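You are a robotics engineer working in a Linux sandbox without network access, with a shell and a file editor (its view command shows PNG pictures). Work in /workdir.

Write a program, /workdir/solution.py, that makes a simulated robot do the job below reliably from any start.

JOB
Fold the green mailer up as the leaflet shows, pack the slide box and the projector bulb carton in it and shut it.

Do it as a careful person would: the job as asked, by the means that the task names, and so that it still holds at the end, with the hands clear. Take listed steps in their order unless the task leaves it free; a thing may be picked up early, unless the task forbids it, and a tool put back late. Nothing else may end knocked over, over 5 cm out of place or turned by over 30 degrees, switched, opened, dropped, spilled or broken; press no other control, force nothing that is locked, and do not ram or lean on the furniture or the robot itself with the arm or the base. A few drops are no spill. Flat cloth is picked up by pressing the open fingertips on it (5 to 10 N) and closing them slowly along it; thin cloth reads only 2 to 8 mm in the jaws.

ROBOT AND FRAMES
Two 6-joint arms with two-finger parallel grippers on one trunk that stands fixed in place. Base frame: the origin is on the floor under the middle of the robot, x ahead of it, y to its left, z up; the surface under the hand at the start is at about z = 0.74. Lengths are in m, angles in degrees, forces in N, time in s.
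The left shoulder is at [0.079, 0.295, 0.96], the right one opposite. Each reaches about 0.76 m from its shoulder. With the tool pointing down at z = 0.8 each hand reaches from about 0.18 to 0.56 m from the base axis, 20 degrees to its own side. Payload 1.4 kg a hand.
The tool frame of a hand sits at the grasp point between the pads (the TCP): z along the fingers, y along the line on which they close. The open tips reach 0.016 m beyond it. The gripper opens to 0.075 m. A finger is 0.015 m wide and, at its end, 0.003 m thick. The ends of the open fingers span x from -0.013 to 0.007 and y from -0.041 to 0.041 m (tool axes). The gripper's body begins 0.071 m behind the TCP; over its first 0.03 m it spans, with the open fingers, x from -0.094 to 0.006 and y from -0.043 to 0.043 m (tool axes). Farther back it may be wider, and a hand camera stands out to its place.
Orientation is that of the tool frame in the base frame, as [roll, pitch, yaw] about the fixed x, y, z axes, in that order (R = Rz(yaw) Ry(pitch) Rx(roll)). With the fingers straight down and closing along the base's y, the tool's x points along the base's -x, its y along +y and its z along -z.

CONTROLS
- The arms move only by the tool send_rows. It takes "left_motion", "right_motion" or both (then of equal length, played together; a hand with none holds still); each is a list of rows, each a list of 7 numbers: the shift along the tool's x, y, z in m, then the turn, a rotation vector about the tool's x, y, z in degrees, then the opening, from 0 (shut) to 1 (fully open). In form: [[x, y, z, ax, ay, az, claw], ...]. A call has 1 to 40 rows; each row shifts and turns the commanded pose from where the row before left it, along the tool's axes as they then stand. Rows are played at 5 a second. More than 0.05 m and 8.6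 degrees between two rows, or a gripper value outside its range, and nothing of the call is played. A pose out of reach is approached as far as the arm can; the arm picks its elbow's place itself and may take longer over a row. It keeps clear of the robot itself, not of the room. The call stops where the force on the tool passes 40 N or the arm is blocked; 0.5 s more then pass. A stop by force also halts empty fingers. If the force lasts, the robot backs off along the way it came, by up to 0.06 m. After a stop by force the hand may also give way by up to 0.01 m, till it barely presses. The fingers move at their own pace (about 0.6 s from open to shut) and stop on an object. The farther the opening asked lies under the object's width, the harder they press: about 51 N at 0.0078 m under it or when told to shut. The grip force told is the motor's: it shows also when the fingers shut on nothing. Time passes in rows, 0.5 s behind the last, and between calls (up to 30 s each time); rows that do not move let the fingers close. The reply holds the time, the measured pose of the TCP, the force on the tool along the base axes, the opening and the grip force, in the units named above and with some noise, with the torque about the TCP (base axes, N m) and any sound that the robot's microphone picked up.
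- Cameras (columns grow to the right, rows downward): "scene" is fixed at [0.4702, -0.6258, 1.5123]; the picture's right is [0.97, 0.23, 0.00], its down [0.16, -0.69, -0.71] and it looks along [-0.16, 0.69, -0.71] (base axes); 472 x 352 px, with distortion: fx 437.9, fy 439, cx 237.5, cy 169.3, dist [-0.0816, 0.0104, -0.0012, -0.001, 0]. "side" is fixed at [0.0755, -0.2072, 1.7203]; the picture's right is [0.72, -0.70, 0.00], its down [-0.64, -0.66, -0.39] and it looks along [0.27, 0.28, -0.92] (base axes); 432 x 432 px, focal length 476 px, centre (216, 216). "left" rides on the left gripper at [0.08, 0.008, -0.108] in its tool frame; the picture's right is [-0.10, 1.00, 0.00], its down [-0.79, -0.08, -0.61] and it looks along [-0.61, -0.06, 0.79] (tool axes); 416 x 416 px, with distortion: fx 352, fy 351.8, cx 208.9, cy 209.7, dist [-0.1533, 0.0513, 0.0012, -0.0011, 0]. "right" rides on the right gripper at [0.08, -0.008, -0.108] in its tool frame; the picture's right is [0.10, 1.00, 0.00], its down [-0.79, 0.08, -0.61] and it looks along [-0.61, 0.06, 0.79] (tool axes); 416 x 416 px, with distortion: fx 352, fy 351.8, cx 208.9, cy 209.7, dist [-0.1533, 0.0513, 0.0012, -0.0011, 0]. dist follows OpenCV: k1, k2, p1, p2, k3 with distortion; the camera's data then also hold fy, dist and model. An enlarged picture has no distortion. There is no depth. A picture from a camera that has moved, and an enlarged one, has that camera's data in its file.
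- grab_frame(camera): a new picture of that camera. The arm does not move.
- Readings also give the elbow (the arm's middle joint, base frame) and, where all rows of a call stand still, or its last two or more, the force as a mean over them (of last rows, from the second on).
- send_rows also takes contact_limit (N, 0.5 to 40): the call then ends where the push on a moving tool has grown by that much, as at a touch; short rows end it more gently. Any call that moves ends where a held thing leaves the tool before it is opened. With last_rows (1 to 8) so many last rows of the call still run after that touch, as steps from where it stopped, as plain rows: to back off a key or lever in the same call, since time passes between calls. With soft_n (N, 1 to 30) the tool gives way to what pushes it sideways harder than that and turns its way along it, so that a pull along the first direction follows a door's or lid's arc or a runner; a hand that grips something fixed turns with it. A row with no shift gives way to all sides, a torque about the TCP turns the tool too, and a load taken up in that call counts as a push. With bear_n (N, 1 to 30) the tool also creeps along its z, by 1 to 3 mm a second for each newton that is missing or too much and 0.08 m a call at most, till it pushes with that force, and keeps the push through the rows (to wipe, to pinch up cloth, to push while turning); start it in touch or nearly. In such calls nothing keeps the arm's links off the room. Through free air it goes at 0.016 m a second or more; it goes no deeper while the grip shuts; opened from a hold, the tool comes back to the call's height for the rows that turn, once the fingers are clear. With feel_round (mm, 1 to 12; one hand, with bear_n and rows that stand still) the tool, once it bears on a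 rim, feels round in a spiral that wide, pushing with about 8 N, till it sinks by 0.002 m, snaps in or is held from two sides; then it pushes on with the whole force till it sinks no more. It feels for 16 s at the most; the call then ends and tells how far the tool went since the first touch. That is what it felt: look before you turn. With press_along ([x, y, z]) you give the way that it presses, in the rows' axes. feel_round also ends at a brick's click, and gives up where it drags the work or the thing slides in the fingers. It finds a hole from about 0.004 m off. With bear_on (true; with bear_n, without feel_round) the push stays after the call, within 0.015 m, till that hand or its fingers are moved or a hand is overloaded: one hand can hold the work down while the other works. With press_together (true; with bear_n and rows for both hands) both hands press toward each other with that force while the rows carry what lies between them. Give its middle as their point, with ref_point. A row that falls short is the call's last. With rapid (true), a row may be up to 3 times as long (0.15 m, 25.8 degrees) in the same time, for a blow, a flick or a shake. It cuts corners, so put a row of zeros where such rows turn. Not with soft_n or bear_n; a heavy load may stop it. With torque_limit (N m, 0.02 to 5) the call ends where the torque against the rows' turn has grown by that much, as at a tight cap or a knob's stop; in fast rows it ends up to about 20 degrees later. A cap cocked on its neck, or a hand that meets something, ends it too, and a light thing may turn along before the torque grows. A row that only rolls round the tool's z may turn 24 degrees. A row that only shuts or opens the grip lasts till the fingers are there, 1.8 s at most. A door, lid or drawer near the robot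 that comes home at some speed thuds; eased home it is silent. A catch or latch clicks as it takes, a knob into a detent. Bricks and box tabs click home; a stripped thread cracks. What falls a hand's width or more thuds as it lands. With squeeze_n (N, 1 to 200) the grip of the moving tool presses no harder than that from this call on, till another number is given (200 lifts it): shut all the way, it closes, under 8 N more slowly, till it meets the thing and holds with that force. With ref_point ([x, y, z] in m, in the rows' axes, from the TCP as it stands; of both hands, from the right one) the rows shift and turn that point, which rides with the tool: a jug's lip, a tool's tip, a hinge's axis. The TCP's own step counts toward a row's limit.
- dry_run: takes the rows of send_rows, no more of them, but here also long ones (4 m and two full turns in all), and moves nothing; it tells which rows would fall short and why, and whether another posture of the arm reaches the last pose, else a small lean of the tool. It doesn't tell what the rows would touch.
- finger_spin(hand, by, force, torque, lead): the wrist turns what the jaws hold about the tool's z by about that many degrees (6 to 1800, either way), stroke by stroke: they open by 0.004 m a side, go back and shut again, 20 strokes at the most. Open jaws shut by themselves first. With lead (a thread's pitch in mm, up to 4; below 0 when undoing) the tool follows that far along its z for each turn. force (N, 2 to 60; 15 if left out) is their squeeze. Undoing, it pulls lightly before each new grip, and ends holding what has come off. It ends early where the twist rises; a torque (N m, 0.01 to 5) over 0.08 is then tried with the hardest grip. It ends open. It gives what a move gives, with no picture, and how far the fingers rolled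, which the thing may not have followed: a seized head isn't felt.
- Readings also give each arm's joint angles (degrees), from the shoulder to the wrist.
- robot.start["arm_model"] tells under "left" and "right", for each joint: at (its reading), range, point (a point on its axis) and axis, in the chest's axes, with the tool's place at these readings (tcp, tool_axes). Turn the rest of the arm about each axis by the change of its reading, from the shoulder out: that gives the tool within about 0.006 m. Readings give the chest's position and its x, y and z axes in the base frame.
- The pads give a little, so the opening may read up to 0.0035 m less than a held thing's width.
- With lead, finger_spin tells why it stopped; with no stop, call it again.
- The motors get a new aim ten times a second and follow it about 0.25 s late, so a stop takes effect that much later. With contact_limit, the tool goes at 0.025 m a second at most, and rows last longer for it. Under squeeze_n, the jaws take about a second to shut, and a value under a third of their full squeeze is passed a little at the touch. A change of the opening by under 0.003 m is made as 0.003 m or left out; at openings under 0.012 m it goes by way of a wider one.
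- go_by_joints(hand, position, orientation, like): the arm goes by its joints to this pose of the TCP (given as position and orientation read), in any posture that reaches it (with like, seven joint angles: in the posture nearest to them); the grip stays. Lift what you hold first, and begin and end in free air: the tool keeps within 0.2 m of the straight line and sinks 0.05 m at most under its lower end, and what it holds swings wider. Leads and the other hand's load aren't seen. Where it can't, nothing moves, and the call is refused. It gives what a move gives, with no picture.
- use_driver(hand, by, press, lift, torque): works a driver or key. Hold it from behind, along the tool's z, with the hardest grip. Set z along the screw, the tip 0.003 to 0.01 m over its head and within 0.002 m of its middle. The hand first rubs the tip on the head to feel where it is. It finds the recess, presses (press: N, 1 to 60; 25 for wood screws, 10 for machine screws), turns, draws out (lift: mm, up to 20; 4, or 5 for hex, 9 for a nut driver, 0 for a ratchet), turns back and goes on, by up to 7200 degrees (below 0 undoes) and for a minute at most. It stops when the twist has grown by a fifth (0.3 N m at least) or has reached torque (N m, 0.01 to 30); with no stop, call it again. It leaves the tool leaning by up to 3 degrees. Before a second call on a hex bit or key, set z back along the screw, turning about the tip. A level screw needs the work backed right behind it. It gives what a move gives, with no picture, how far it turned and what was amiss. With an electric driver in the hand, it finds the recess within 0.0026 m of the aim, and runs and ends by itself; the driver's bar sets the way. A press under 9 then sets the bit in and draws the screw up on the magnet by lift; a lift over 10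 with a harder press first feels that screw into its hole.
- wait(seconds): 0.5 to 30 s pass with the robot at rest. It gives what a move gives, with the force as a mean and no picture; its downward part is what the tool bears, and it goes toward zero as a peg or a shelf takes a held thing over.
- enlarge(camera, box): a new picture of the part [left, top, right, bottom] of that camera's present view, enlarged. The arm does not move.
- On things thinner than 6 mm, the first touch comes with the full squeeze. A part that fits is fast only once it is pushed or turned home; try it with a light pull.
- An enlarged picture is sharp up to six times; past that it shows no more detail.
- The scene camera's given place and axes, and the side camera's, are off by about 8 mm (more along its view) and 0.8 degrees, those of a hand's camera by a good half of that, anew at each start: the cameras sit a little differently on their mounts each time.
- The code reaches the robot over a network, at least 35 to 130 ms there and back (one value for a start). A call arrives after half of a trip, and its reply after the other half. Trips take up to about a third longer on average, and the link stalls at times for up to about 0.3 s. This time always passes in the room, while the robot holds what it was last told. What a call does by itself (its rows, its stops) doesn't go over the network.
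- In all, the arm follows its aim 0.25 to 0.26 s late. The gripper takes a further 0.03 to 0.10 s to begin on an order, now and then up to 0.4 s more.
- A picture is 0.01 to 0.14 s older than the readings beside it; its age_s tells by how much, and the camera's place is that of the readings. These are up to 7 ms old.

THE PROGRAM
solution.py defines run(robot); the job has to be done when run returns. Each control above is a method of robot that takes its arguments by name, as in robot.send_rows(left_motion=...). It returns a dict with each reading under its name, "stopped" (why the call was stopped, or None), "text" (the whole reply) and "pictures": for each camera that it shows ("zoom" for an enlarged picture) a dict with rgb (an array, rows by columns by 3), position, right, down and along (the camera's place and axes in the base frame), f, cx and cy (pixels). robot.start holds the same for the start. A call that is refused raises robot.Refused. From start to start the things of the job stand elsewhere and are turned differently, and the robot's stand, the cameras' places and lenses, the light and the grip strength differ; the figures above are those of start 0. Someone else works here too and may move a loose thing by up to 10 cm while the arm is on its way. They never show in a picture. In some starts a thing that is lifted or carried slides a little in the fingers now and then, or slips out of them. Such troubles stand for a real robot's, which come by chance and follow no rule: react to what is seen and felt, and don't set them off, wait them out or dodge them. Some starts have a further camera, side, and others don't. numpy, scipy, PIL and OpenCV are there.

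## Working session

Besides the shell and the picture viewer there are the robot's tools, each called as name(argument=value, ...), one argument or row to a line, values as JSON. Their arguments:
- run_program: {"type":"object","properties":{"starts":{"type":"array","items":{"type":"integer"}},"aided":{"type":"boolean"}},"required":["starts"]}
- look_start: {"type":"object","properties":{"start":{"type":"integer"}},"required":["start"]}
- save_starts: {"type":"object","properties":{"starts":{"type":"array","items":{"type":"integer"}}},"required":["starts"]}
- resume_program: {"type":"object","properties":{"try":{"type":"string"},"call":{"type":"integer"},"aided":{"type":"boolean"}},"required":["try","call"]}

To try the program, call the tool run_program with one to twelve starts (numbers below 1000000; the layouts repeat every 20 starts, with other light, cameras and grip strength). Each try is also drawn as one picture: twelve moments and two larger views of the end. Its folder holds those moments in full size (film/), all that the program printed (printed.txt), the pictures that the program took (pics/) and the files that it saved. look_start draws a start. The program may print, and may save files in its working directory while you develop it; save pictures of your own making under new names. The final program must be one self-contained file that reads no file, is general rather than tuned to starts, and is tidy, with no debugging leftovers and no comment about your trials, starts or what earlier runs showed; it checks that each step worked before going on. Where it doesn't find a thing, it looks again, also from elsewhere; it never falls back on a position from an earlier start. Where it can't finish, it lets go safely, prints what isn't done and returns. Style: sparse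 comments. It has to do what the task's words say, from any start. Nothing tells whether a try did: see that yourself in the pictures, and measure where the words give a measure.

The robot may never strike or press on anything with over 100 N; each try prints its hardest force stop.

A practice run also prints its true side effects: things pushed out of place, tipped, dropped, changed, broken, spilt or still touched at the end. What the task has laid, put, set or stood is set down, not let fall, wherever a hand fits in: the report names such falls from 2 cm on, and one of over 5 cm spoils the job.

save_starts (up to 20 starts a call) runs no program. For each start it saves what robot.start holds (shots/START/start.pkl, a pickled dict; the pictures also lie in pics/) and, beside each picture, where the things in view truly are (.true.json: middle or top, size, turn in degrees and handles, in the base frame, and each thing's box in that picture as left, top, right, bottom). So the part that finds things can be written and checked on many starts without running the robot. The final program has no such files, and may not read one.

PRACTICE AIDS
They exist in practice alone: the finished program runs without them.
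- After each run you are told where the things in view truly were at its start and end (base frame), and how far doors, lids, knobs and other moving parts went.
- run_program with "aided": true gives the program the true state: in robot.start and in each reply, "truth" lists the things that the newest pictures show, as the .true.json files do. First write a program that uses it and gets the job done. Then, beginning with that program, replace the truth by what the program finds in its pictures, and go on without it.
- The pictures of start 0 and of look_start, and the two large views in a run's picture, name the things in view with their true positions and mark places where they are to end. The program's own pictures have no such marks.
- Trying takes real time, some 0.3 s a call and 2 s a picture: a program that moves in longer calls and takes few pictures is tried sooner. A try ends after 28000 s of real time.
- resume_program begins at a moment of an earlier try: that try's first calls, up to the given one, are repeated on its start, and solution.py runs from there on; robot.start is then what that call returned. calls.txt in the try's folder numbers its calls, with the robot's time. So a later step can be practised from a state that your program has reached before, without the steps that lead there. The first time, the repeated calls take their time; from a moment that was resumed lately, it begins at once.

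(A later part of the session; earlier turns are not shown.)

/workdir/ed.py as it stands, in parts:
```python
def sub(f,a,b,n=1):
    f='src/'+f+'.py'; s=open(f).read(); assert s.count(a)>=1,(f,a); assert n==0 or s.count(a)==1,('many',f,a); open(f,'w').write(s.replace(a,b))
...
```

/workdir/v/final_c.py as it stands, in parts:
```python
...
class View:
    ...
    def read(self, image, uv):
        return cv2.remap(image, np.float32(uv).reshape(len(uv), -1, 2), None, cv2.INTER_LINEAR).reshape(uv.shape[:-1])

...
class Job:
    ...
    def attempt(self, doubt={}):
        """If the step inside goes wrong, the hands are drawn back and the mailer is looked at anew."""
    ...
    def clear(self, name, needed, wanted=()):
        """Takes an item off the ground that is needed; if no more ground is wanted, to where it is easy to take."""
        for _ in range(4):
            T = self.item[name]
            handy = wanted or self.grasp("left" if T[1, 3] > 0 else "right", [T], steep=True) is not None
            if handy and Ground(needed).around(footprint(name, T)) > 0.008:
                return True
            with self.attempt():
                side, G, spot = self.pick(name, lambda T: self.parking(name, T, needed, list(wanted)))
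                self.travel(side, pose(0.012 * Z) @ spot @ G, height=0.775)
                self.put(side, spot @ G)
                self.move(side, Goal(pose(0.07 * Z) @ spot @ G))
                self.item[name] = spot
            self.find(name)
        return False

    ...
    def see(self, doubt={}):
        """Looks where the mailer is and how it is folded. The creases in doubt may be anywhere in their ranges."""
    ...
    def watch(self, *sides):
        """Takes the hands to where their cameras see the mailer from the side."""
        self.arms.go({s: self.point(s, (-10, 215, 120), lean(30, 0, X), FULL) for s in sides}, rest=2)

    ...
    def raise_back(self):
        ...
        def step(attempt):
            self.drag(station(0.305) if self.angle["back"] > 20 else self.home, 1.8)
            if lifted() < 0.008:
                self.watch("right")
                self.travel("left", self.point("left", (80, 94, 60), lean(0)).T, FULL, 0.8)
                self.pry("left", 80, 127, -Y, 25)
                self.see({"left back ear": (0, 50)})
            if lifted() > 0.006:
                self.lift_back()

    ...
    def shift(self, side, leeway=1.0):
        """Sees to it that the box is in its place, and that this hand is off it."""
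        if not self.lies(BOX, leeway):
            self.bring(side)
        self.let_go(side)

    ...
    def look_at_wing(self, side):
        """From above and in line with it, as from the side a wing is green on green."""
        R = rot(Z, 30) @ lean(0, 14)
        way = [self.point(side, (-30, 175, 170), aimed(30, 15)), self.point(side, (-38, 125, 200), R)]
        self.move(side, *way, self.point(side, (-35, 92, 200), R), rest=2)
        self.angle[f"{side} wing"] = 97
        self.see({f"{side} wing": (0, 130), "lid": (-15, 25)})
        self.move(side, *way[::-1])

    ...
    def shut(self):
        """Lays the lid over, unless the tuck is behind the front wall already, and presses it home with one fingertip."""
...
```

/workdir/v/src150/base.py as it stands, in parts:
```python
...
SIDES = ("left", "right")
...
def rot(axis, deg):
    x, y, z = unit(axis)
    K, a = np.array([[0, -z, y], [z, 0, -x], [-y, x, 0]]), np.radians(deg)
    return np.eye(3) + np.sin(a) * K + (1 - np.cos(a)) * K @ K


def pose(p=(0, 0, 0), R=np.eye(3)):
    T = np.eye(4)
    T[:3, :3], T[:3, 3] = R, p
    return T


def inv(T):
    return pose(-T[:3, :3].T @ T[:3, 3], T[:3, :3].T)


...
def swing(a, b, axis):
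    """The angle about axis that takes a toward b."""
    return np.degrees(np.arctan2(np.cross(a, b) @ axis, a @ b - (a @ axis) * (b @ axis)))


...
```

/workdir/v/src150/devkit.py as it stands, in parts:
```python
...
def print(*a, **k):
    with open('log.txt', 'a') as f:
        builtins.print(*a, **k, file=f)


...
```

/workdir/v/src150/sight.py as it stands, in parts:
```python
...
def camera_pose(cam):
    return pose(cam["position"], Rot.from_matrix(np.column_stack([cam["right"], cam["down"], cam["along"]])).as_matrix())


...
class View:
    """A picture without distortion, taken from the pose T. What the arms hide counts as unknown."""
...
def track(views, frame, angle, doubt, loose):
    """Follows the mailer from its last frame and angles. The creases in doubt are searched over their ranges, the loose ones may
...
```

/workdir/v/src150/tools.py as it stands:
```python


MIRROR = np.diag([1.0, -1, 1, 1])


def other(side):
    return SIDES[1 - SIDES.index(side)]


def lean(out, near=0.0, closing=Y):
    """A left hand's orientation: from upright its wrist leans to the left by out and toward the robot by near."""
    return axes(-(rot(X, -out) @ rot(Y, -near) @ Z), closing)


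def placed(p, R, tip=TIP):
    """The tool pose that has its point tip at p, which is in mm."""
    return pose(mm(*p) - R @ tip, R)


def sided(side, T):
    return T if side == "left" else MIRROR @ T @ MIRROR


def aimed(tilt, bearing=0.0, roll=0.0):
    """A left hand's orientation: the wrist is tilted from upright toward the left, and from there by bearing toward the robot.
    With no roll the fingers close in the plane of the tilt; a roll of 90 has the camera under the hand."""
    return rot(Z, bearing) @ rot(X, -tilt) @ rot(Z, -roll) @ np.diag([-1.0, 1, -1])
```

```bash
cd /workdir; for f in runs/1{3,4,5}*_start*/log.txt; do grep look_at_wing $f | tail -1 | grep -o 'li=[-0-9/?]*'; done 2>/dev/null | sort | uniq -c | sort -k2 | tr '\n' ' '; echo
cat src/base.py src/model.py src/arms.py src/tools.py src/room.py src/sight.py > /tmp/lib.py
cat > /tmp/re.py.txt <<'E'
import sys,pickle,json,cv2,numpy as np
sys.path.insert(0,'/tmp')
from lib import *
def show(tag,fr,B,sh): print(tag,np.round(fr[:2,3]*1000,1),round(swing(X,fr[:3,0],Z),1),'lid %.1f tuck %.1f'%(B['lid'],B['tuck']),'s%.2f'%sh)
args,before,doubt,frame,B,truth,g=pickle.load(open('runs/152_start237/see_572.pkl','rb'))
print([a[0] for a in args],doubt, np.round(g[:2,3]*1000)); show('152',frame,B,0)
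def load(files):
    vs=[]
    for f in files:
        j=json.load(open(f'runs/151_start237/pics/{f}.json'))
        name=f.split('_')[1]
        a=next(a for a in args if a[0]==name or name=='zoom' and a[0] not in SIDES)
        cam={**a[1],**{k:j[k] for k in j if k in a[1] and k!='rgb'},'rgb':cv2.imread(f'runs/151_start237/pics/{f}.png')[:,:,::-1].copy()}
        vs.append(View(a[0],cam,camera_pose(cam)@inv(camera_pose(a[1]))@a[2],a[3]))
    return vs
print(json.load(open('runs/151_start237/pics/643_zoom.json')))
for files in (('641_right','642_left','643_zoom'),('673_right','674_left','675_zoom'),('704_right','705_left','706_zoom'),('737_right','738_left','739_zoom')):
    for d in ({"lid": (0, 92), "tuck": (40, 106)},{"lid": (-15, 92), "tuck": (40, 106)}):
        fr=pose([0.338,-0.021,frame[2,3]],rot(Z,-14)); A=dict(B,lid=0)
        for k in range(2):
            fr,A,sh=track(load(files),fr,A,d,[]); show(files[0]+str(d['lid']),fr,A,sh)
E
cp /tmp/re.py.txt /tmp/redo.py; timeout 100 python3 /tmp/redo.py
```

```text
      1 li=-0      10 li=-1       1 li=-10/-1       1 li=-13/-1      34 li=-2      10 li=-3       1 li=-6       1 li=-9/-1       1 li=3/-1       2 li=4/-1 
['right', 'left', 'side'] {'lid': (0, 92), 'tuck': (40, 106)} [-13.  -3.]
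152 [364.5   2.8] 0.5 lid 4.7 tuck 56.9 s0.00
{'position': [0.041, -0.0031, 1.6874], 'right': [0.2563, -0.9666, 0.0], 'down': [-0.9064, -0.2403, -0.3475], 'along': [0.3359, 0.089, -0.9377], 'f': 1846.8, 'cx': 74.5, 'cy': 156.4, 'age_s': 0.098}
641_right(0, 92) [334.2  -5.8] 1.4 lid 9.4 tuck 63.6 s0.21
641_right(0, 92) [321.7 -10.5] 12.2 lid 3.9 tuck 58.4 s0.79
641_right(-15, 92) [330.8  -5.5] 3.8 lid 5.2 tuck 68.7 s0.24
641_right(-15, 92) [321.7 -10.5] 12.2 lid 3.9 tuck 58.4 s0.79
673_right(0, 92) [340.5 -17.2] -1.5 lid 7.5 tuck 70.3 s0.17
673_right(0, 92) [324.  -21.5] 13.6 lid 4.5 tuck 58.6 s0.78
673_right(-15, 92) [340.1 -19.6] -2.6 lid 8.4 tuck 70.8 s0.15
673_right(-15, 92) [324.  -21.5] 13.6 lid 4.5 tuck 58.6 s0.78
704_right(0, 92) [342.8 -26.4] 3.5 lid 8.1 tuck 62.4 s0.17
704_right(0, 92) [331.6 -33.5] 14.7 lid 4.3 tuck 58.7 s0.56
704_right(-15, 92) [341.5 -28.5] 0.9 lid 13.1 tuck 49.0 s0.13
704_right(-15, 92) [331.4 -32.8] 14.8 lid 4.2 tuck 58.7 s0.57
737_right(0, 92) [338.9 -28.8] -7.8 lid 14.4 tuck 44.7 s0.11
737_right(0, 92) [340.6 -38.5] 13.3 lid 2.4 tuck 59.1 s0.30
737_right(-15, 92) [337.8 -28.8] -8.8 lid 14.9 tuck 43.4 s0.10
737_right(-15, 92) [344.9 -29.2] 5.8 lid 9.5 tuck 48.3 s0.24
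```

```bash
cd /workdir; grep -n "def pinch_front" -A14 src/job.py
python3 - <<'E'
from ed import *
sub('job','''(0, 130), "lid": (-15, 25)})''','''(0, 130), "lid": (-4, 25)})''')
sub('job','''        self.watch("right")
        for _ in range(4):
            with self.attempt({"lid": (0, 92)}):
                self.shut()
''','''        for _ in range(4):
            with self.attempt({"lid": (0, 92)}):
                if self.angle["lid"] < 10:
                    self.shift("left", 2)
                self.watch("right")
                if self.angle["lid"] < 20:
                    self.see({"lid": (-4, 25)})
                self.shut()
''')
E
python3 fin.py; diff solution.py v/final_c.py; python3 -m pyflakes solution.py
cat > /tmp/redo.py <<'E'
import sys,pickle,glob,re,numpy as np
sys.path.insert(0,'/tmp')
from lib import *
def show(fr,B,sh): return f"{np.round(fr[:2,3]*1000,1)} {swing(X,fr[:3,0],Z):.1f} lid {B['lid']:.1f} s{sh:.2f}"
n=0
for lg in sorted(glob.glob('runs/15[02]_start*/log.txt')):
    t=open(lg).read().split('== lid_flaps')[-1]
    for k in re.findall(r'@(\d+) locate .*li=-?\d[?/ ].*tu=',t)[-1:]:
        args,before,doubt,frame,B,truth,g=pickle.load(open(lg[:-7]+f'see_{int(k):03d}.pkl','rb'))
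        print(lg,k,[a[0] for a in args],show(frame,B,0))
        for keep in (lambda a:a[0]!='left',lambda a:a[0]=='right'):
            for l in (-4,9):
                print('   ',show(*track([View(*a) for a in args if keep(a)],frame,dict(B,lid=l),{"lid":(-4,25)},[])))
E
timeout 40 python3 /tmp/redo.py
```

```text
554:    def pinch_front(self, side):
555-        """Takes the front wall between the pads and holds it upright."""
556-        def grip(a, up=0, gap=None, push=0, back=0):
557-            R = rot(Y, a - 90 - back) @ lean(24, 0, X)
558-            return self.point(side, behind(-1, a, 44, 48, 0) - up * R[:, 2], R, gap, (0, 0, -push))
559-
560-        first = self.angle["front"]
561-        back = np.clip(first - 72, 0, 17)
562-        self.move(side, grip(first, 65, 0.04, back=back), grip(first, back=back), grip(first, back=back / 6))
563-        self.pinch(side, 30)
564-        self.move(side, grip(first, push=4), grip(89, push=8), turn=4)
565-        self.angle["front"] = 89
566-        self.see()
567-
568-    def prop_back(self, side):
used once: ['run']
idle in left_wing {'attempt'}
idle in right_wing {'attempt'}
idle in step {'attempt'}
idle in step {'attempt'}
1745 lines; longest 180 ['log(']
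1614c1614
<         self.see({f"{side} wing": (0, 130), "lid": (-4, 25)})
---
>         self.see({f"{side} wing": (0, 130), "lid": (-15, 25)})
1712a1713
>         self.watch("right")
1715,1719d1715
<                 if self.angle["lid"] < 10:
<                     self.shift("left", 2)
<                 self.watch("right")
<                 if self.angle["lid"] < 20:
<                     self.see({"lid": (-4, 25)})
runs/150_start166/log.txt 608 ['scene', 'right', 'left', 'side'] [360.7   2.6] 0.5 lid 4.5 s0.00
    [360.9   3.8] 0.5 lid 4.5 s0.84
    [360.9   3.8] 0.5 lid 4.5 s0.84
    [360.8  10.1] -0.3 lid 3.5 s0.77
    [360.8  10.1] -0.3 lid 3.5 s0.77
runs/150_start171/log.txt 561 ['right', 'left', 'side'] [366.5  -3.9] 0.2 lid 3.6 s0.00
    [366.9  -3.6] 0.1 lid 3.5 s0.81
    [366.9  -3.6] 0.1 lid 3.5 s0.81
    [367.1   1.4] -0.9 lid 2.5 s0.80
    [367.1   1.4] -0.9 lid 2.5 s0.80
runs/152_start237/log.txt 572 ['right', 'left', 'side'] [364.5   2.8] 0.5 lid 4.7 s0.00
    [364.5   3.5] 0.5 lid 4.7 s0.73
    [364.5   3.5] 0.5 lid 4.7 s0.73
    [365.   10.7] -1.0 lid 3.0 s0.77
    [365.   10.7] -1.0 lid 3.0 s0.77
python3.13: No module named pyflakes
```

```bash
cd /workdir; cp solution.py v/final_d.py; cp -r src v/src153; python3 -c "import ast;ast.parse(open('solution.py').read())"; md5sum solution.py
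```

```text
865686c1b715c46d5c5629281334ae6b  solution.py
```

run_program(
  starts=[237,244,245,246,247,248,249,250,251,252,253,254],
)

```text
start 237: the program ran to its end; ended at 860 s after 604 calls; force stops 0; side effects: none; picture: runs/153_start237/film.png
truly, at the start (base frame, m): green mailer middle [0.283, 0.124, 0.741], turned -66.0 degrees; slide box middle [0.388, 0.392, 0.749], turned -74.0 degrees; green mailer inside top [0.286, 0.125, 0.743], turned -66.0 degrees; projector bulb carton middle [0.385, -0.162, 0.749], turned 47.0 degrees; green mailer right front ear middle [0.25, -0.004, 0.741], turned to -0.0 degrees (shut 90.0, open 0.0); green mailer right outer wall middle [0.331, 0.018, 0.741], turned to -0.0 degrees (shut 90.0, open 0.0); green mailer right wall top middle [0.345, -0.015, 0.741], turned to -0.0 degrees (shut 90.0, open 0.0); green mailer left back ear middle [0.316, 0.251, 0.741], turned to 0.0 degrees (shut 90.0, open 0.0); green mailer right inner wall middle [0.36, -0.047, 0.741], turned to -0.0 degrees (shut 90.0, open 0.0); green mailer left lid wing middle [0.395, 0.279, 0.741], turned to 0.0 degrees (shut 90.0, open 0.0); green mailer left wall top middle [0.22, 0.262, 0.741], turned to -0.0 degrees (shut 90.0, open 0.0); green mailer left inner wall middle [0.206, 0.294, 0.741], turned to -0.0 degrees (shut 90.0, open 0.0); green mailer left outer wall middle [0.235, 0.229, 0.741], turned to -0.0 degrees (shut 90.0, open 0.0); green mailer front wall middle [0.207, 0.089, 0.741], turned to 0.0 degrees (shut 90.0, open 0.0); green mailer right back ear middle [0.4, 0.064, 0.741], turned to 0.0 degrees (shut 90.0, open 0.0); green mailer back wall middle [0.36, 0.158, 0.741], turned to -0.0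 degrees (shut 90.0, open 0.0)
truly, at the end (base frame, m): green mailer middle [0.369, 0.023, 0.741], turned -87.0 degrees; slide box middle [0.37, 0.023, 0.752], turned -86.0 degrees; green mailer inside top [0.373, 0.023, 0.743], turned -87.0 degrees; cartridge fuse middle [0.271, -0.38, 0.761], turned -90.0 degrees; cartridge fuse middle [0.319, -0.38, 0.761], turned -90.0 degrees; main plug middle [0.39, -0.38, 0.772], turned -90.0 degrees; knurled panel nut middle [0.21, -0.409, 0.755], turned -90.0 degrees; fuse parts board middle [0.3, -0.38, 0.752], turned -90.0 degrees; knurled panel nut middle [0.21, -0.351, 0.755], turned -90.0 degrees; scrap tray middle [0.4, 0.615, 0.754], turned -90.0 degrees; panel cover middle [0.208, -0.63, 0.751], turned -90.0 degrees; fuse panel middle [0.375, -0.63, 0.763], turned -90.0 degrees; worn impeller middle [0.22, 0.66, 0.753], turned -90.0 degrees; green mailer left wall top middle [0.365, 0.103, 0.806], turned to 92.0 degrees (shut 90.0, open 0.0); green mailer left outer wall middle [0.365, 0.106, 0.774], turned to 89.6 degrees (shut 90.0, open 0.0); green mailer left inner wall middle [0.365, 0.099, 0.775], turned to 87.4 degrees (shut 90.0, open 0.0)
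truly, parts that move: green mailer right front ear turns from 90 (shut) to 0 (open) degrees: -0 at the start, -28.2 to 172 on the way, 89.5 at the end; green mailer right outer wall turns from 90 (shut) to 0 (open) degrees: -0 at the start, -3.5 to 90.5 on the way, 89.6 at the end; green mailer right wall top turns from 90 (shut) to 0 (open) degrees: -0 at the start, -1 to 98.2 on the way, 82.3 at the end; green mailer left back ear turns from 90 (shut) to 0 (open) degrees: 0 at the start, -21.1 to 169 on the way, 89.4 at the end; green mailer right inner wall turns from 90 (shut) to 0 (open) degrees: -0 at the start, -0 to 108.3 on the way, 97 at the end; green mailer left lid wing turns from 90 (shut) to 0 (open) degrees: 0 at the start, -1.3 to 172 on the way, 97.3 at the end; green mailer left wall top turns from 90 (shut) to 0 (open) degrees: -0 at the start, -0 to 98.4 on the way, 92 at the end; green mailer left inner wall turns from 90 (shut) to 0 (open) degrees: -0 at the start, -0.1 to 109.5 on the way, 87.4 at the end
Done: find the blank.
Done: make room.
Done: lift the back wall.
Done: fold the back wall.
Done: fold the front wall.
Done: turn the ears in.
Done: roll the left wall.
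Done: roll the right wall.
Done: pack the slide box and the bulb carton.
Done: fold the tuck and the wings.
Done: shut the lid.

start 244: the program ran to its end; ended at 837 s after 569 calls; force stops 0; side effects: none; picture: runs/153_start244/film.png
truly, at the start (base frame, m): green mailer middle [0.392, -0.016, 0.741], turned -108.0 degrees; slide box middle [0.645, 0.254, 0.749], turned 171.0 degrees; green mailer inside top [0.396, -0.017, 0.743], turned -108.0 degrees; projector bulb carton middle [0.501, -0.25, 0.749], turned 116.0 degrees; green mailer right inner wall middle [0.333, -0.193, 0.741], turned to -0.0 degrees (shut 90.0, open 0.0); green mailer right wall top middle [0.344, -0.16, 0.741], turned to -0.0 degrees (shut 90.0, open 0.0); green mailer right outer wall middle [0.355, -0.126, 0.741], turned to -0.0 degrees (shut 90.0, open 0.0); green mailer right back ear middle [0.438, -0.139, 0.741], turned to 0.0 degrees (shut 90.0, open 0.0); green mailer right front ear middle [0.281, -0.087, 0.741], turned to -0.0 degrees (shut 90.0, open 0.0); green mailer right lid wing middle [0.519, -0.159, 0.741], turned to 0.0 degrees (shut 90.0, open 0.0); worn impeller middle [0.32, 0.56, 0.753], turned -90.0 degrees; green mailer back wall middle [0.472, -0.043, 0.741], turned to -0.0 degrees (shut 90.0, open 0.0); green mailer lid middle [0.55, -0.069, 0.741], turned to -0.0 degrees (shut 90.0, open 0.0); green mailer front wall middle [0.313, 0.011, 0.741], turned to 0.0 degrees (shut 90.0, open 0.0); knurled panel nut middle [0.31, -0.451, 0.755], turned -90.0 degrees; pump strainer middle [0.425, 0.75, 0.904], turned -90.0 degrees
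truly, at the end (base frame, m): green mailer middle [0.365, 0.013, 0.741], turned -91.0 degrees; slide box middle [0.368, 0.017, 0.752], turned 87.0 degrees; green mailer inside top [0.369, 0.013, 0.743], turned -91.0 degrees; projector bulb carton middle [0.365, 0.01, 0.771], turned -92.0 degrees; knurled panel nut middle [0.31, -0.451, 0.755], turned -90.0 degrees; knurled panel nut middle [0.31, -0.509, 0.755], turned -90.0 degrees; cartridge fuse middle [0.371, -0.48, 0.761], turned -90.0 degrees; cartridge fuse middle [0.419, -0.48, 0.761], turned -90.0 degrees; worn impeller middle [0.32, 0.56, 0.753], turned -90.0 degrees; fuse parts board middle [0.4, -0.48, 0.752], turned -90.0 degrees; main plug middle [0.49, -0.48, 0.772], turned -90.0 degrees; scrap tray middle [0.5, 0.515, 0.754], turned -90.0 degrees; pump strainer middle [0.425, 0.75, 0.904], turned -90.0 degrees; pump housing middle [0.434, 0.742, 0.869], turned -90.0 degrees; green mailer left wall top middle [0.367, 0.093, 0.807], turned to 80.4 degrees (shut 90.0, open 0.0); pump gasket middle [0.425, 0.75, 0.841], turned -90.0 degrees
truly, parts that move: green mailer right inner wall turns from 90 (shut) to 0 (open) degrees: -0 at the start, -0 to 107.2 on the way, 90.7 at the end; green mailer right wall top turns from 90 (shut) to 0 (open) degrees: -0 at the start, -1 to 98.5 on the way, 88.7 at the end; green mailer right outer wall turns from 90 (shut) to 0 (open) degrees: -0 at the start, -1.3 to 90.5 on the way, 89.6 at the end; green mailer right back ear turns from 90 (shut) to 0 (open) degrees: 0 at the start, -14.1 to 172 on the way, 89.5 at the end; green mailer right front ear turns from 90 (shut) to 0 (open) degrees: -0 at the start, -21 to 170.2 on the way, 89.4 at the end; green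 mailer right lid wing turns from 90 (shut) to 0 (open) degrees: 0 at the start, 0 to 166.8 on the way, 93.7 at the end; green mailer back wall turns from 90 (shut) to 0 (open) degrees: -0 at the start, -0 to 101.2 on the way, 91 at the end; green mailer lid turns from 90 (shut) to 0 (open) degrees: -0 at the start, -6.8 to 91.5 on the way, 91.5 at the end
Done: find the blank.
Done: make room.
Done: lift the back wall.
Done: fold the back wall.
Done: fold the front wall.
Done: turn the ears in.
Done: roll the left wall.
Done: roll the right wall.
Done: pack the slide box and the bulb carton.
Done: fold the tuck and the wings.
Done: shut the lid.

start 245: the program ran to its end; ended at 789 s after 541 calls; force stops 0; side effects: none; picture: runs/153_start245/film.png
truly, at the start (base frame, m): green mailer middle [0.377, 0.095, 0.741], turned -79.0 degrees; slide box middle [0.543, 0.328, 0.749], turned -109.0 degrees; green mailer inside top [0.381, 0.096, 0.743], turned -79.0 degrees; projector bulb carton middle [0.558, -0.146, 0.749], turned 4.0 degrees; worn impeller middle [0.32, 0.61, 0.753], turned -90.0 degrees; knurled panel nut middle [0.31, -0.401, 0.755], turned -90.0 degrees; knurled panel nut middle [0.31, -0.459, 0.755], turned -90.0 degrees; cartridge fuse middle [0.371, -0.43, 0.761], turned -90.0 degrees; cartridge fuse middle [0.419, -0.43, 0.761], turned -90.0 degrees; fuse parts board middle [0.4, -0.43, 0.752], turned -90.0 degrees; pump strainer middle [0.425, 0.8, 0.904], turned -90.0 degrees; pump housing middle [0.434, 0.792, 0.869], turned -90.0 degrees; main plug middle [0.49, -0.43, 0.772], turned -90.0 degrees; pump gasket middle [0.425, 0.8, 0.841], turned -90.0 degrees; scrap tray middle [0.5, 0.565, 0.754],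 turned -90.0 degrees; pump motor middle [0.425, 0.8, 0.828], turned -90.0 degrees
truly, at the end (base frame, m): green mailer middle [0.368, 0.012, 0.741], turned -88.0 degrees; slide box middle [0.371, 0.019, 0.752], turned 94.0 degrees; green mailer inside top [0.372, 0.012, 0.743], turned -88.0 degrees; projector bulb carton middle [0.369, 0.012, 0.771], turned 93.0 degrees; knurled panel nut middle [0.31, -0.401, 0.755], turned -90.0 degrees; knurled panel nut middle [0.31, -0.459, 0.755], turned -90.0 degrees; cartridge fuse middle [0.371, -0.43, 0.761], turned -90.0 degrees; cartridge fuse middle [0.419, -0.43, 0.761], turned -90.0 degrees; fuse parts board middle [0.4, -0.43, 0.752], turned -90.0 degrees; main plug middle [0.49, -0.43, 0.772], turned -90.0 degrees; worn impeller middle [0.32, 0.61, 0.753], turned -90.0 degrees; scrap tray middle [0.5, 0.565, 0.754], turned -90.0 degrees; panel cover middle [0.308, -0.68, 0.751], turned -90.0 degrees; green mailer left wall top middle [0.365, 0.092, 0.807], turned to 85.1 degrees (shut 90.0, open 0.0); green mailer left front ear middle [0.336, 0.091, 0.773], turned to 89.5 degrees (shut 90.0, open 0.0); green mailer left outer wall middle [0.365, 0.096, 0.774], turned to 89.6 degrees (shut 90.0, open 0.0)
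truly, parts that move: green mailer left inner wall turns from 90 (shut) to 0 (open) degrees: -0 at the start, -0 to 110.4 on the way, 94.2 at the end; green mailer left wall top turns from 90 (shut) to 0 (open) degrees: -0 at the start, -0.2 to 92.5 on the way, 85.1 at the end; green mailer left outer wall turns from 90 (shut) to 0 (open) degrees: -0 at the start, -0.5 to 90.7 on the way, 89.6 at the end; green mailer left front ear turns from 90 (shut) to 0 (open) degrees: -0 at the start, -14.3 to 172 on the way, 89.5 at the end; green mailer back wall turns from 90 (shut) to 0 (open) degrees: -0 at the start, -0 to 92.9 on the way, 91.2 at the end; green mailer right back ear turns from 90 (shut) to 0 (open) degrees: 0 at the start, -15.3 to 168.2 on the way, 89.5 at the end; green mailer front wall turns from 90 (shut) to 0 (open) degrees: 0 at the start, 0 to 143.4 on the way, 89.2 at the end; green mailer right outer wall turns from 90 (shut) to 0 (open) degrees: -0 at the start, -1.2 to 90.5 on the way, 89.6 at the end
Done: find the blank.
Done: make room.
Done: lift the back wall.
Done: fold the back wall.
Done: fold the front wall.
Done: turn the ears in.
Done: roll the left wall.
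Done: roll the right wall.
Done: pack the slide box and the bulb carton.
Done: fold the tuck and the wings.
Done: shut the lid.

start 246: the program ran to its end; ended at 799 s after 538 calls; force stops 0; side effects: none; picture: runs/153_start246/film.png
truly, at the start (base frame, m): green mailer middle [0.283, 0.184, 0.741], turned -124.0 degrees; slide box middle [0.484, 0.311, 0.749], turned 95.0 degrees; green mailer inside top [0.287, 0.181, 0.743], turned -124.0 degrees; projector bulb carton middle [0.302, -0.078, 0.749], turned -52.0 degrees; green mailer right back ear middle [0.295, 0.053, 0.741], turned to 0.0 degrees (shut 90.0, open 0.0); green mailer right outer wall middle [0.219, 0.087, 0.741], turned to -0.0 degrees (shut 90.0, open 0.0); green mailer right wall top middle [0.199, 0.058, 0.741], turned to -0.0 degrees (shut 90.0, open 0.0); green mailer right inner wall middle [0.179, 0.029, 0.741], turned to -0.0 degrees (shut 90.0, open 0.0); green mailer right lid wing middle [0.368, 0.012, 0.741], turned to 0.0 degrees (shut 90.0, open 0.0); green mailer back wall middle [0.353, 0.137, 0.741], turned to -0.0 degrees (shut 90.0, open 0.0); green mailer right front ear middle [0.158, 0.144, 0.741], turned to -0.0 degrees (shut 90.0, open 0.0); green mailer lid middle [0.422, 0.091, 0.741], turned to -0.0 degrees (shut 90.0, open 0.0); green mailer front wall middle [0.214, 0.23, 0.741], turned to 0.0 degrees (shut 90.0, open 0.0); green mailer left front ear middle [0.272, 0.315, 0.741], turned to -0.0 degrees (shut 90.0, open 0.0); green mailer tuck flap middle [0.487, 0.047, 0.741], turned to -0.0 degrees (shut 90.0, open 0.0); green mailer left outer wall middle [0.348, 0.28, 0.741], turned to -0.0 degrees (shut 90.0, open 0.0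)
truly, at the end (base frame, m): green mailer middle [0.37, 0.012, 0.741], turned -88.0 degrees; slide box middle [0.372, 0.013, 0.752], turned 92.0 degrees; green mailer inside top [0.374, 0.013, 0.743], turned -88.0 degrees; projector bulb carton middle [0.37, 0.013, 0.771], turned 92.0 degrees; cartridge fuse middle [0.271, -0.38, 0.761], turned -90.0 degrees; cartridge fuse middle [0.319, -0.38, 0.761], turned -90.0 degrees; main plug middle [0.39, -0.38, 0.772], turned -90.0 degrees; knurled panel nut middle [0.21, -0.409, 0.755], turned -90.0 degrees; fuse parts board middle [0.3, -0.38, 0.752], turned -90.0 degrees; knurled panel nut middle [0.21, -0.351, 0.755], turned -90.0 degrees; panel cover middle [0.208, -0.63, 0.751], turned -90.0 degrees; scrap tray middle [0.4, 0.615, 0.754], turned -90.0 degrees; fuse panel middle [0.375, -0.63, 0.763], turned -90.0 degrees; green mailer left wall top middle [0.367, 0.093, 0.807], turned to 84.2 degrees (shut 90.0, open 0.0); green mailer left front ear middle [0.338, 0.091, 0.773], turned to 89.5 degrees (shut 90.0, open 0.0); green mailer left outer wall middle [0.367, 0.096, 0.774], turned to 89.6 degrees (shut 90.0, open 0.0)
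truly, parts that move: green mailer right back ear turns from 90 (shut) to 0 (open) degrees: 0 at the start, -14.1 to 170.7 on the way, 89.5 at the end; green mailer right outer wall turns from 90 (shut) to 0 (open) degrees: -0 at the start, -1.6 to 90.5 on the way, 89.6 at the end; green mailer right wall top turns from 90 (shut) to 0 (open) degrees: -0 at the start, -0.7 to 98.4 on the way, 81.6 at the end; green mailer right inner wall turns from 90 (shut) to 0 (open) degrees: -0 at the start, -0 to 109 on the way, 97.7 at the end; green mailer right lid wing turns from 90 (shut) to 0 (open) degrees: 0 at the start, -0.8 to 169.4 on the way, 94.9 at the end; green mailer back wall turns from 90 (shut) to 0 (open) degrees: -0 at the start, -0 to 101.1 on the way, 91.2 at the end; green mailer right front ear turns from 90 (shut) to 0 (open) degrees: -0 at the start, -12.7 to 172 on the way, 89.5 at the end; green mailer lid turns from 90 (shut) to 0 (open) degrees: -0 at the start, -13.2 to 91.5 on the way, 91.5 at the end
Done: find the blank.
Done: make room.
Done: lift the back wall.
Done: fold the back wall.
Done: fold the front wall.
Done: turn the ears in.
Done: roll the left wall.
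Done: roll the right wall.
Done: pack the slide box and the bulb carton.
Done: fold the tuck and the wings.
Done: shut the lid.

start 247: the program ran to its end; ended at 891 s after 643 calls; force stops 0; side effects: none; picture: runs/153_start247/film.png
truly, at the start (base frame, m): green mailer middle [0.281, 0.054, 0.741], turned -128.0 degrees; slide box middle [0.606, 0.295, 0.749], turned -17.0 degrees; green mailer inside top [0.284, 0.051, 0.743], turned -128.0 degrees; projector bulb carton middle [0.473, -0.245, 0.749], turned -37.0 degrees; worn impeller middle [0.27, 0.56, 0.753], turned -90.0 degrees; pump strainer middle [0.375, 0.75, 0.904], turned -90.0 degrees; pump housing middle [0.384, 0.742, 0.869], turned -90.0 degrees; pump gasket middle [0.375, 0.75, 0.841], turned -90.0 degrees; steel wing nut middle [0.437, 0.75, 0.917], turned -90.0 degrees; knurled panel nut middle [0.26, -0.451, 0.755], turned -90.0 degrees; scrap tray middle [0.45, 0.515, 0.754], turned -90.0 degrees; cartridge fuse middle [0.321, -0.48, 0.761], turned -90.0 degrees; knurled panel nut middle [0.26, -0.509, 0.755], turned -90.0 degrees; pump motor middle [0.375, 0.75, 0.828], turned -90.0 degrees; cartridge fuse middle [0.369, -0.48, 0.761], turned -90.0 degrees; fuse parts board middle [0.35, -0.48, 0.752], turned -90.0 degrees
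truly, at the end (base frame, m): green mailer middle [0.367, 0.008, 0.741], turned -90.0 degrees; slide box middle [0.368, 0.01, 0.752], turned -90.0 degrees; green mailer inside top [0.371, 0.008, 0.743], turned -90.0 degrees; projector bulb carton middle [0.369, 0.005, 0.771], turned 90.0 degrees; knurled panel nut middle [0.26, -0.451, 0.755], turned -90.0 degrees; cartridge fuse middle [0.321, -0.48, 0.761], turned -90.0 degrees; knurled panel nut middle [0.26, -0.509, 0.755], turned -90.0 degrees; cartridge fuse middle [0.369, -0.48, 0.761], turned -90.0 degrees; fuse parts board middle [0.35, -0.48, 0.752], turned -90.0 degrees; main plug middle [0.44, -0.48, 0.772], turned -90.0 degrees; worn impeller middle [0.27, 0.56, 0.753], turned -90.0 degrees; steel wing nut middle [0.344, 0.696, 0.917], turned -90.0 degrees; scrap tray middle [0.45, 0.515, 0.754], turned -90.0 degrees; pump strainer middle [0.375, 0.75, 0.904], turned -90.0 degrees; pump housing middle [0.384, 0.742, 0.869], turned -90.0 degrees; pump gasket middle [0.375, 0.75, 0.841], turned -90.0 degrees
truly, parts that move: green mailer left front ear turns from 90 (shut) to 0 (open) degrees: -0 at the start, -14.5 to 170 on the way, 89.5 at the end; green mailer left inner wall turns from 90 (shut) to 0 (open) degrees: -0 at the start, -0 to 109.9 on the way, 96.8 at the end; green mailer left wall top turns from 90 (shut) to 0 (open) degrees: -0 at the start, -0 to 88.1 on the way, 82.6 at the end; green mailer back wall turns from 90 (shut) to 0 (open) degrees: -0 at the start, -0 to 101.1 on the way, 91.2 at the end; green mailer left back ear turns from 90 (shut) to 0 (open) degrees: 0 at the start, -14.8 to 169.4 on the way, 89.5 at the end; green mailer lid turns from 90 (shut) to 0 (open)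 degrees: -0 at the start, -7.2 to 91.5 on the way, 91.5 at the end; green mailer left lid wing turns from 90 (shut) to 0 (open) degrees: 0 at the start, -1.5 to 172 on the way, 97.2 at the end; green mailer left outer wall turns from 90 (shut) to 0 (open) degrees: -0 at the start, -0.8 to 90.6 on the way, 89.6 at the end
Done: find the blank.
Done: make room.
Done: lift the back wall.
Done: fold the back wall.
Done: fold the front wall.
Done: turn the ears in.
Done: roll the left wall.
Done: roll the right wall.
Drawing back, as a move ended early (stopped in row 6 (left hand): the held thing left the tool; the commanded pose is now the measured one).
Done: pack the slide box and the bulb carton.
Done: fold the tuck and the wings.
Done: shut the lid.

start 248: the program ran to its end; ended at 829 s after 549 calls; force stops 0; side effects: none; picture: runs/153_start248/film.png
truly, at the start (base frame, m): green mailer middle [0.279, -0.001, 0.741], turned -83.0 degrees; slide box middle [0.383, 0.339, 0.749], turned -109.0 degrees; green mailer inside top [0.283, 0.0, 0.743], turned -83.0 degrees; projector bulb carton middle [0.42, -0.165, 0.749], turned -68.0 degrees; green mailer right outer wall middle [0.294, -0.116, 0.741], turned to -0.0 degrees (shut 90.0, open 0.0); green mailer right wall top middle [0.298, -0.151, 0.741], turned to -0.0 degrees (shut 90.0, open 0.0); green mailer right back ear middle [0.374, -0.092, 0.741], turned to 0.0 degrees (shut 90.0, open 0.0); green mailer right inner wall middle [0.303, -0.186, 0.741], turned to -0.0 degrees (shut 90.0, open 0.0); green mailer left back ear middle [0.349, 0.111, 0.741], turned to 0.0 degrees (shut 90.0, open 0.0); green mailer right front ear middle [0.21, -0.113, 0.741], turned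 to -0.0 degrees (shut 90.0, open 0.0); green mailer left inner wall middle [0.256, 0.185, 0.741], turned to -0.0 degrees (shut 90.0, open 0.0); green mailer left lid wing middle [0.432, 0.115, 0.741], turned to 0.0 degrees (shut 90.0, open 0.0); green mailer back wall middle [0.363, 0.01, 0.741], turned to -0.0 degrees (shut 90.0, open 0.0); green mailer left wall top middle [0.261, 0.15, 0.741], turned to -0.0 degrees (shut 90.0, open 0.0); green mailer left outer wall middle [0.265, 0.114, 0.741], turned to -0.0 degrees (shut 90.0, open 0.0); green mailer right lid wing middle [0.456, -0.075, 0.741], turned to 0.0 degrees (shut 90.0, open 0.0)
truly, at the end (base frame, m): green mailer middle [0.362, 0.012, 0.741], turned -87.0 degrees; slide box middle [0.367, 0.007, 0.752], turned 92.0 degrees; green mailer inside top [0.366, 0.013, 0.743], turned -87.0 degrees; projector bulb carton middle [0.366, 0.01, 0.771], turned 93.0 degrees; cartridge fuse middle [0.271, -0.38, 0.761], turned -90.0 degrees; cartridge fuse middle [0.319, -0.38, 0.761], turned -90.0 degrees; main plug middle [0.39, -0.38, 0.772], turned -90.0 degrees; knurled panel nut middle [0.21, -0.409, 0.755], turned -90.0 degrees; fuse parts board middle [0.3, -0.38, 0.752], turned -90.0 degrees; knurled panel nut middle [0.21, -0.351, 0.755], turned -90.0 degrees; panel cover middle [0.208, -0.63, 0.751], turned -90.0 degrees; scrap tray middle [0.4, 0.615, 0.754], turned -90.0 degrees; fuse panel middle [0.375, -0.63, 0.763], turned -90.0 degrees; worn impeller middle [0.22, 0.66, 0.753], turned -90.0 degrees; green mailer left wall top middle [0.359, 0.093, 0.807], turned to 80.9 degrees (shut 90.0, open 0.0); green mailer left outer wall middle [0.358, 0.096, 0.774], turned to 89.6 degrees (shut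 90.0, open 0.0)
truly, parts that move: green mailer right outer wall turns from 90 (shut) to 0 (open) degrees: -0 at the start, -1.8 to 90.5 on the way, 89.6 at the end; green mailer right wall top turns from 90 (shut) to 0 (open) degrees: -0 at the start, -0.7 to 98.4 on the way, 81.8 at the end; green mailer right back ear turns from 90 (shut) to 0 (open) degrees: 0 at the start, -14.4 to 171.3 on the way, 89.5 at the end; green mailer right inner wall turns from 90 (shut) to 0 (open) degrees: -0 at the start, -0 to 107.3 on the way, 97.5 at the end; green mailer left back ear turns from 90 (shut) to 0 (open) degrees: 0 at the start, -15.6 to 169.2 on the way, 89.5 at the end; green mailer right front ear turns from 90 (shut) to 0 (open) degrees: -0 at the start, -14.9 to 172 on the way, 89.5 at the end; green mailer left inner wall turns from 90 (shut) to 0 (open) degrees: -0 at the start, -0 to 109.9 on the way, 98.4 at the end; green mailer left lid wing turns from 90 (shut) to 0 (open) degrees: 0 at the start, 0 to 172 on the way, 97.6 at the end
Done: find the blank.
Done: make room.
Done: lift the back wall.
Done: fold the back wall.
Done: fold the front wall.
Done: turn the ears in.
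Done: roll the left wall.
Done: roll the right wall.
Drawing back, as a move ended early (stopped in row 4 (left hand): the held thing left the tool; the commanded pose is now the measured one).
Done: pack the slide box and the bulb carton.
Done: fold the tuck and the wings.
Done: shut the lid.

start 249: the program ran to its end; ended at 847 s after 569 calls; force stops 0; side effects: none; picture: runs/153_start249/film.png
truly, at the start (base frame, m): green mailer middle [0.37, 0.002, 0.741], turned -107.0 degrees; slide box middle [0.516, 0.308, 0.749], turned -102.0 degrees; green mailer inside top [0.374, 0.001, 0.743], turned -107.0 degrees; projector bulb carton middle [0.555, -0.176, 0.749], turned -148.0 degrees; knurled panel nut middle [0.31, -0.409, 0.755], turned -90.0 degrees; worn impeller middle [0.32, 0.66, 0.753], turned -90.0 degrees; knurled panel nut middle [0.31, -0.351, 0.755], turned -90.0 degrees; cartridge fuse middle [0.371, -0.38, 0.761], turned -90.0 degrees; cartridge fuse middle [0.419, -0.38, 0.761], turned -90.0 degrees; scrap tray middle [0.5, 0.615, 0.754], turned -90.0 degrees; fuse parts board middle [0.4, -0.38, 0.752], turned -90.0 degrees; panel cover middle [0.308, -0.63, 0.751], turned -90.0 degrees; main plug middle [0.49, -0.38, 0.772], turned -90.0 degrees; pump strainer middle [0.425, 0.85, 0.904], turned -90.0 degrees; green mailer right inner wall middle [0.314, -0.176, 0.741], turned to -0.0 degrees (shut 90.0, open 0.0); pump motor middle [0.425, 0.85, 0.828], turned -90.0 degrees
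truly, at the end (base frame, m): green mailer middle [0.364, 0.017, 0.741], turned -88.0 degrees; slide box middle [0.365, 0.016, 0.752], turned 91.0 degrees; green mailer inside top [0.368, 0.017, 0.743], turned -88.0 degrees; projector bulb carton middle [0.367, 0.013, 0.771], turned -88.0 degrees; knurled panel nut middle [0.31, -0.409, 0.755], turned -90.0 degrees; knurled panel nut middle [0.31, -0.351, 0.755], turned -90.0 degrees; cartridge fuse middle [0.371, -0.38, 0.761], turned -90.0 degrees; cartridge fuse middle [0.419, -0.38, 0.761], turned -90.0 degrees; fuse parts board middle [0.4, -0.38, 0.752], turned -90.0 degrees; main plug middle [0.49, -0.38, 0.772], turned -90.0 degrees; panel cover middle [0.308, -0.63, 0.751], turned -90.0 degrees; worn impeller middle [0.32, 0.66, 0.753], turned -90.0 degrees; fuse panel middle [0.475, -0.63, 0.763], turned -90.0 degrees; scrap tray middle [0.5, 0.615, 0.754], turned -90.0 degrees; green mailer left wall top middle [0.361, 0.097, 0.807], turned to 80.1 degrees (shut 90.0, open 0.0); green mailer left outer wall middle [0.361, 0.1, 0.774], turned to 89.7 degrees (shut 90.0, open 0.0)
truly, parts that move: green mailer right inner wall turns from 90 (shut) to 0 (open) degrees: -0 at the start, -0 to 107.2 on the way, 96.6 at the end; green mailer right wall top turns from 90 (shut) to 0 (open) degrees: -0 at the start, -0.7 to 98.4 on the way, 82.7 at the end; green mailer left inner wall turns from 90 (shut) to 0 (open) degrees: -0 at the start, -0 to 110 on the way, 99.1 at the end; green mailer back wall turns from 90 (shut) to 0 (open) degrees: -0 at the start, -0 to 100.7 on the way, 90.7 at the end; green mailer left back ear turns from 90 (shut) to 0 (open) degrees: 0 at the start, -14.9 to 168.5 on the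 way, 89.5 at the end; green mailer left outer wall turns from 90 (shut) to 0 (open) degrees: -0 at the start, -0.9 to 90.7 on the way, 89.7 at the end; green mailer right back ear turns from 90 (shut) to 0 (open) degrees: 0 at the start, -14.1 to 172 on the way, 89.5 at the end; green mailer front wall turns from 90 (shut) to 0 (open) degrees: 0 at the start, 0 to 144.1 on the way, 89.2 at the end
Done: find the blank.
Done: make room.
Done: lift the back wall.
Done: fold the back wall.
Done: fold the front wall.
Done: turn the ears in.
Done: roll the left wall.
Done: roll the right wall.
Done: pack the slide box and the bulb carton.
Done: fold the tuck and the wings.
Done: shut the lid.

start 250: the program ran to its end; ended at 776 s after 526 calls; force stops 0; side effects: none; picture: runs/153_start250/film.png
truly, at the start (base frame, m): green mailer middle [0.383, -0.015, 0.741], turned -104.0 degrees; slide box middle [0.535, 0.141, 0.749], turned -19.0 degrees; green mailer inside top [0.387, -0.016, 0.743], turned -104.0 degrees; projector bulb carton middle [0.511, -0.297, 0.749], turned 53.0 degrees; steel wing nut middle [0.444, 0.646, 0.917], turned -90.0 degrees; knurled panel nut middle [0.36, -0.559, 0.755], turned -90.0 degrees; worn impeller middle [0.37, 0.51, 0.753], turned -90.0 degrees; knurled panel nut middle [0.36, -0.501, 0.755], turned -90.0 degrees; cartridge fuse middle [0.421, -0.53, 0.761], turned -90.0 degrees; pump strainer middle [0.475, 0.7, 0.904], turned -90.0 degrees; pump housing middle [0.484, 0.692, 0.869], turned -90.0 degrees; cartridge fuse middle [0.469, -0.53, 0.761], turned -90.0 degrees; fuse parts board middle [0.45, -0.53, 0.752], turned -90.0 degrees; pump gasket middle [0.475, 0.7, 0.841], turned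 -90.0 degrees; steel wing nut middle [0.537, 0.7, 0.917], turned -90.0 degrees; pump motor middle [0.475, 0.7, 0.828], turned -90.0 degrees
truly, at the end (base frame, m): green mailer middle [0.352, 0.008, 0.741], turned -87.0 degrees; slide box middle [0.353, 0.006, 0.752], turned -87.0 degrees; green mailer inside top [0.356, 0.008, 0.743], turned -87.0 degrees; projector bulb carton middle [0.351, 0.008, 0.771], turned 94.0 degrees; knurled panel nut middle [0.36, -0.501, 0.755], turned -90.0 degrees; worn impeller middle [0.37, 0.51, 0.753], turned -90.0 degrees; knurled panel nut middle [0.36, -0.559, 0.755], turned -90.0 degrees; cartridge fuse middle [0.421, -0.53, 0.761], turned -90.0 degrees; steel wing nut middle [0.444, 0.646, 0.917], turned -90.0 degrees; cartridge fuse middle [0.469, -0.53, 0.761], turned -90.0 degrees; fuse parts board middle [0.45, -0.53, 0.752], turned -90.0 degrees; main plug middle [0.54, -0.53, 0.772], turned -90.0 degrees; pump strainer middle [0.475, 0.7, 0.904], turned -90.0 degrees; scrap tray middle [0.55, 0.465, 0.754], turned -90.0 degrees; pump housing middle [0.484, 0.692, 0.869], turned -90.0 degrees; pump gasket middle [0.475, 0.7, 0.841], turned -90.0 degrees
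truly, parts that move: green mailer right inner wall turns from 90 (shut) to 0 (open) degrees: -0 at the start, -0 to 110.7 on the way, 97.2 at the end; green mailer right wall top turns from 90 (shut) to 0 (open) degrees: -0 at the start, -1 to 98.4 on the way, 82.1 at the end; green mailer back wall turns from 90 (shut) to 0 (open) degrees: -0 at the start, -0 to 92.7 on the way, 91 at the end; green mailer front wall turns from 90 (shut) to 0 (open) degrees: 0 at the start, 0 to 144.3 on the way, 89.2 at the end; green mailer right back ear turns from 90 (shut) to 0 (open) degrees: 0 at the start, -14.4 to 169.9 on the way, 89.5 at the end; green mailer right outer wall turns from 90 (shut) to 0 (open) degrees: -0 at the start, -1.2 to 90.5 on the way, 89.6 at the end; green mailer left back ear turns from 90 (shut) to 0 (open) degrees: 0 at the start, -15.5 to 171.7 on the way, 89.5 at the end; green mailer left outer wall turns from 90 (shut) to 0 (open) degrees: -0 at the start, -0.1 to 90.7 on the way, 89.7 at the end
Done: find the blank.
Done: make room.
Done: lift the back wall.
Done: fold the back wall.
Done: fold the front wall.
Done: turn the ears in.
Done: roll the left wall.
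Done: roll the right wall.
Done: pack the slide box and the bulb carton.
Done: fold the tuck and the wings.
Done: shut the lid.

start 251: the program ran to its end; ended at 780 s after 535 calls; force stops 0; side effects: none; picture: runs/153_start251/film.png
truly, at the start (base frame, m): green mailer middle [0.34, -0.076, 0.741], turned -68.0 degrees; slide box middle [0.517, 0.194, 0.749], turned 38.0 degrees; green mailer inside top [0.344, -0.074, 0.743], turned -68.0 degrees; projector bulb carton middle [0.588, -0.203, 0.749], turned -11.0 degrees; knurled panel nut middle [0.31, -0.559, 0.755], turned -90.0 degrees; knurled panel nut middle [0.31, -0.501, 0.755], turned -90.0 degrees; cartridge fuse middle [0.371, -0.53, 0.761], turned -90.0 degrees; worn impeller middle [0.32, 0.51, 0.753], turned -90.0 degrees; pump strainer middle [0.425, 0.7, 0.904], turned -90.0 degrees; cartridge fuse middle [0.419, -0.53, 0.761], turned -90.0 degrees; pump housing middle [0.434, 0.692, 0.869], turned -90.0 degrees; fuse parts board middle [0.4, -0.53, 0.752], turned -90.0 degrees; pump gasket middle [0.425, 0.7, 0.841], turned -90.0 degrees; scrap tray middle [0.5, 0.465, 0.754], turned -90.0 degrees; main plug middle [0.49, -0.53, 0.772], turned -90.0 degrees; pump motor middle [0.425, 0.7, 0.828], turned -90.0 degrees
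truly, at the end (base frame, m): green mailer middle [0.359, 0.009, 0.741], turned -87.0 degrees; slide box middle [0.363, 0.007, 0.752], turned -87.0 degrees; green mailer inside top [0.363, 0.009, 0.743], turned -87.0 degrees; projector bulb carton middle [0.362, 0.009, 0.771], turned 92.0 degrees; knurled panel nut middle [0.31, -0.501, 0.755], turned -90.0 degrees; worn impeller middle [0.32, 0.51, 0.753], turned -90.0 degrees; cartridge fuse middle [0.371, -0.53, 0.761], turned -90.0 degrees; knurled panel nut middle [0.31, -0.559, 0.755], turned -90.0 degrees; cartridge fuse middle [0.419, -0.53, 0.761], turned -90.0 degrees; fuse parts board middle [0.4, -0.53, 0.752], turned -90.0 degrees; main plug middle [0.49, -0.53, 0.772], turned -90.0 degrees; scrap tray middle [0.5, 0.465, 0.754], turned -90.0 degrees; pump strainer middle [0.425, 0.7, 0.904], turned -90.0 degrees; pump housing middle [0.434, 0.692, 0.869], turned -90.0 degrees; pump motor middle [0.425, 0.7, 0.828], turned -90.0 degrees; green mailer left wall top middle [0.356, 0.089, 0.807], turned to 80.6 degrees (shut 90.0, open 0.0)
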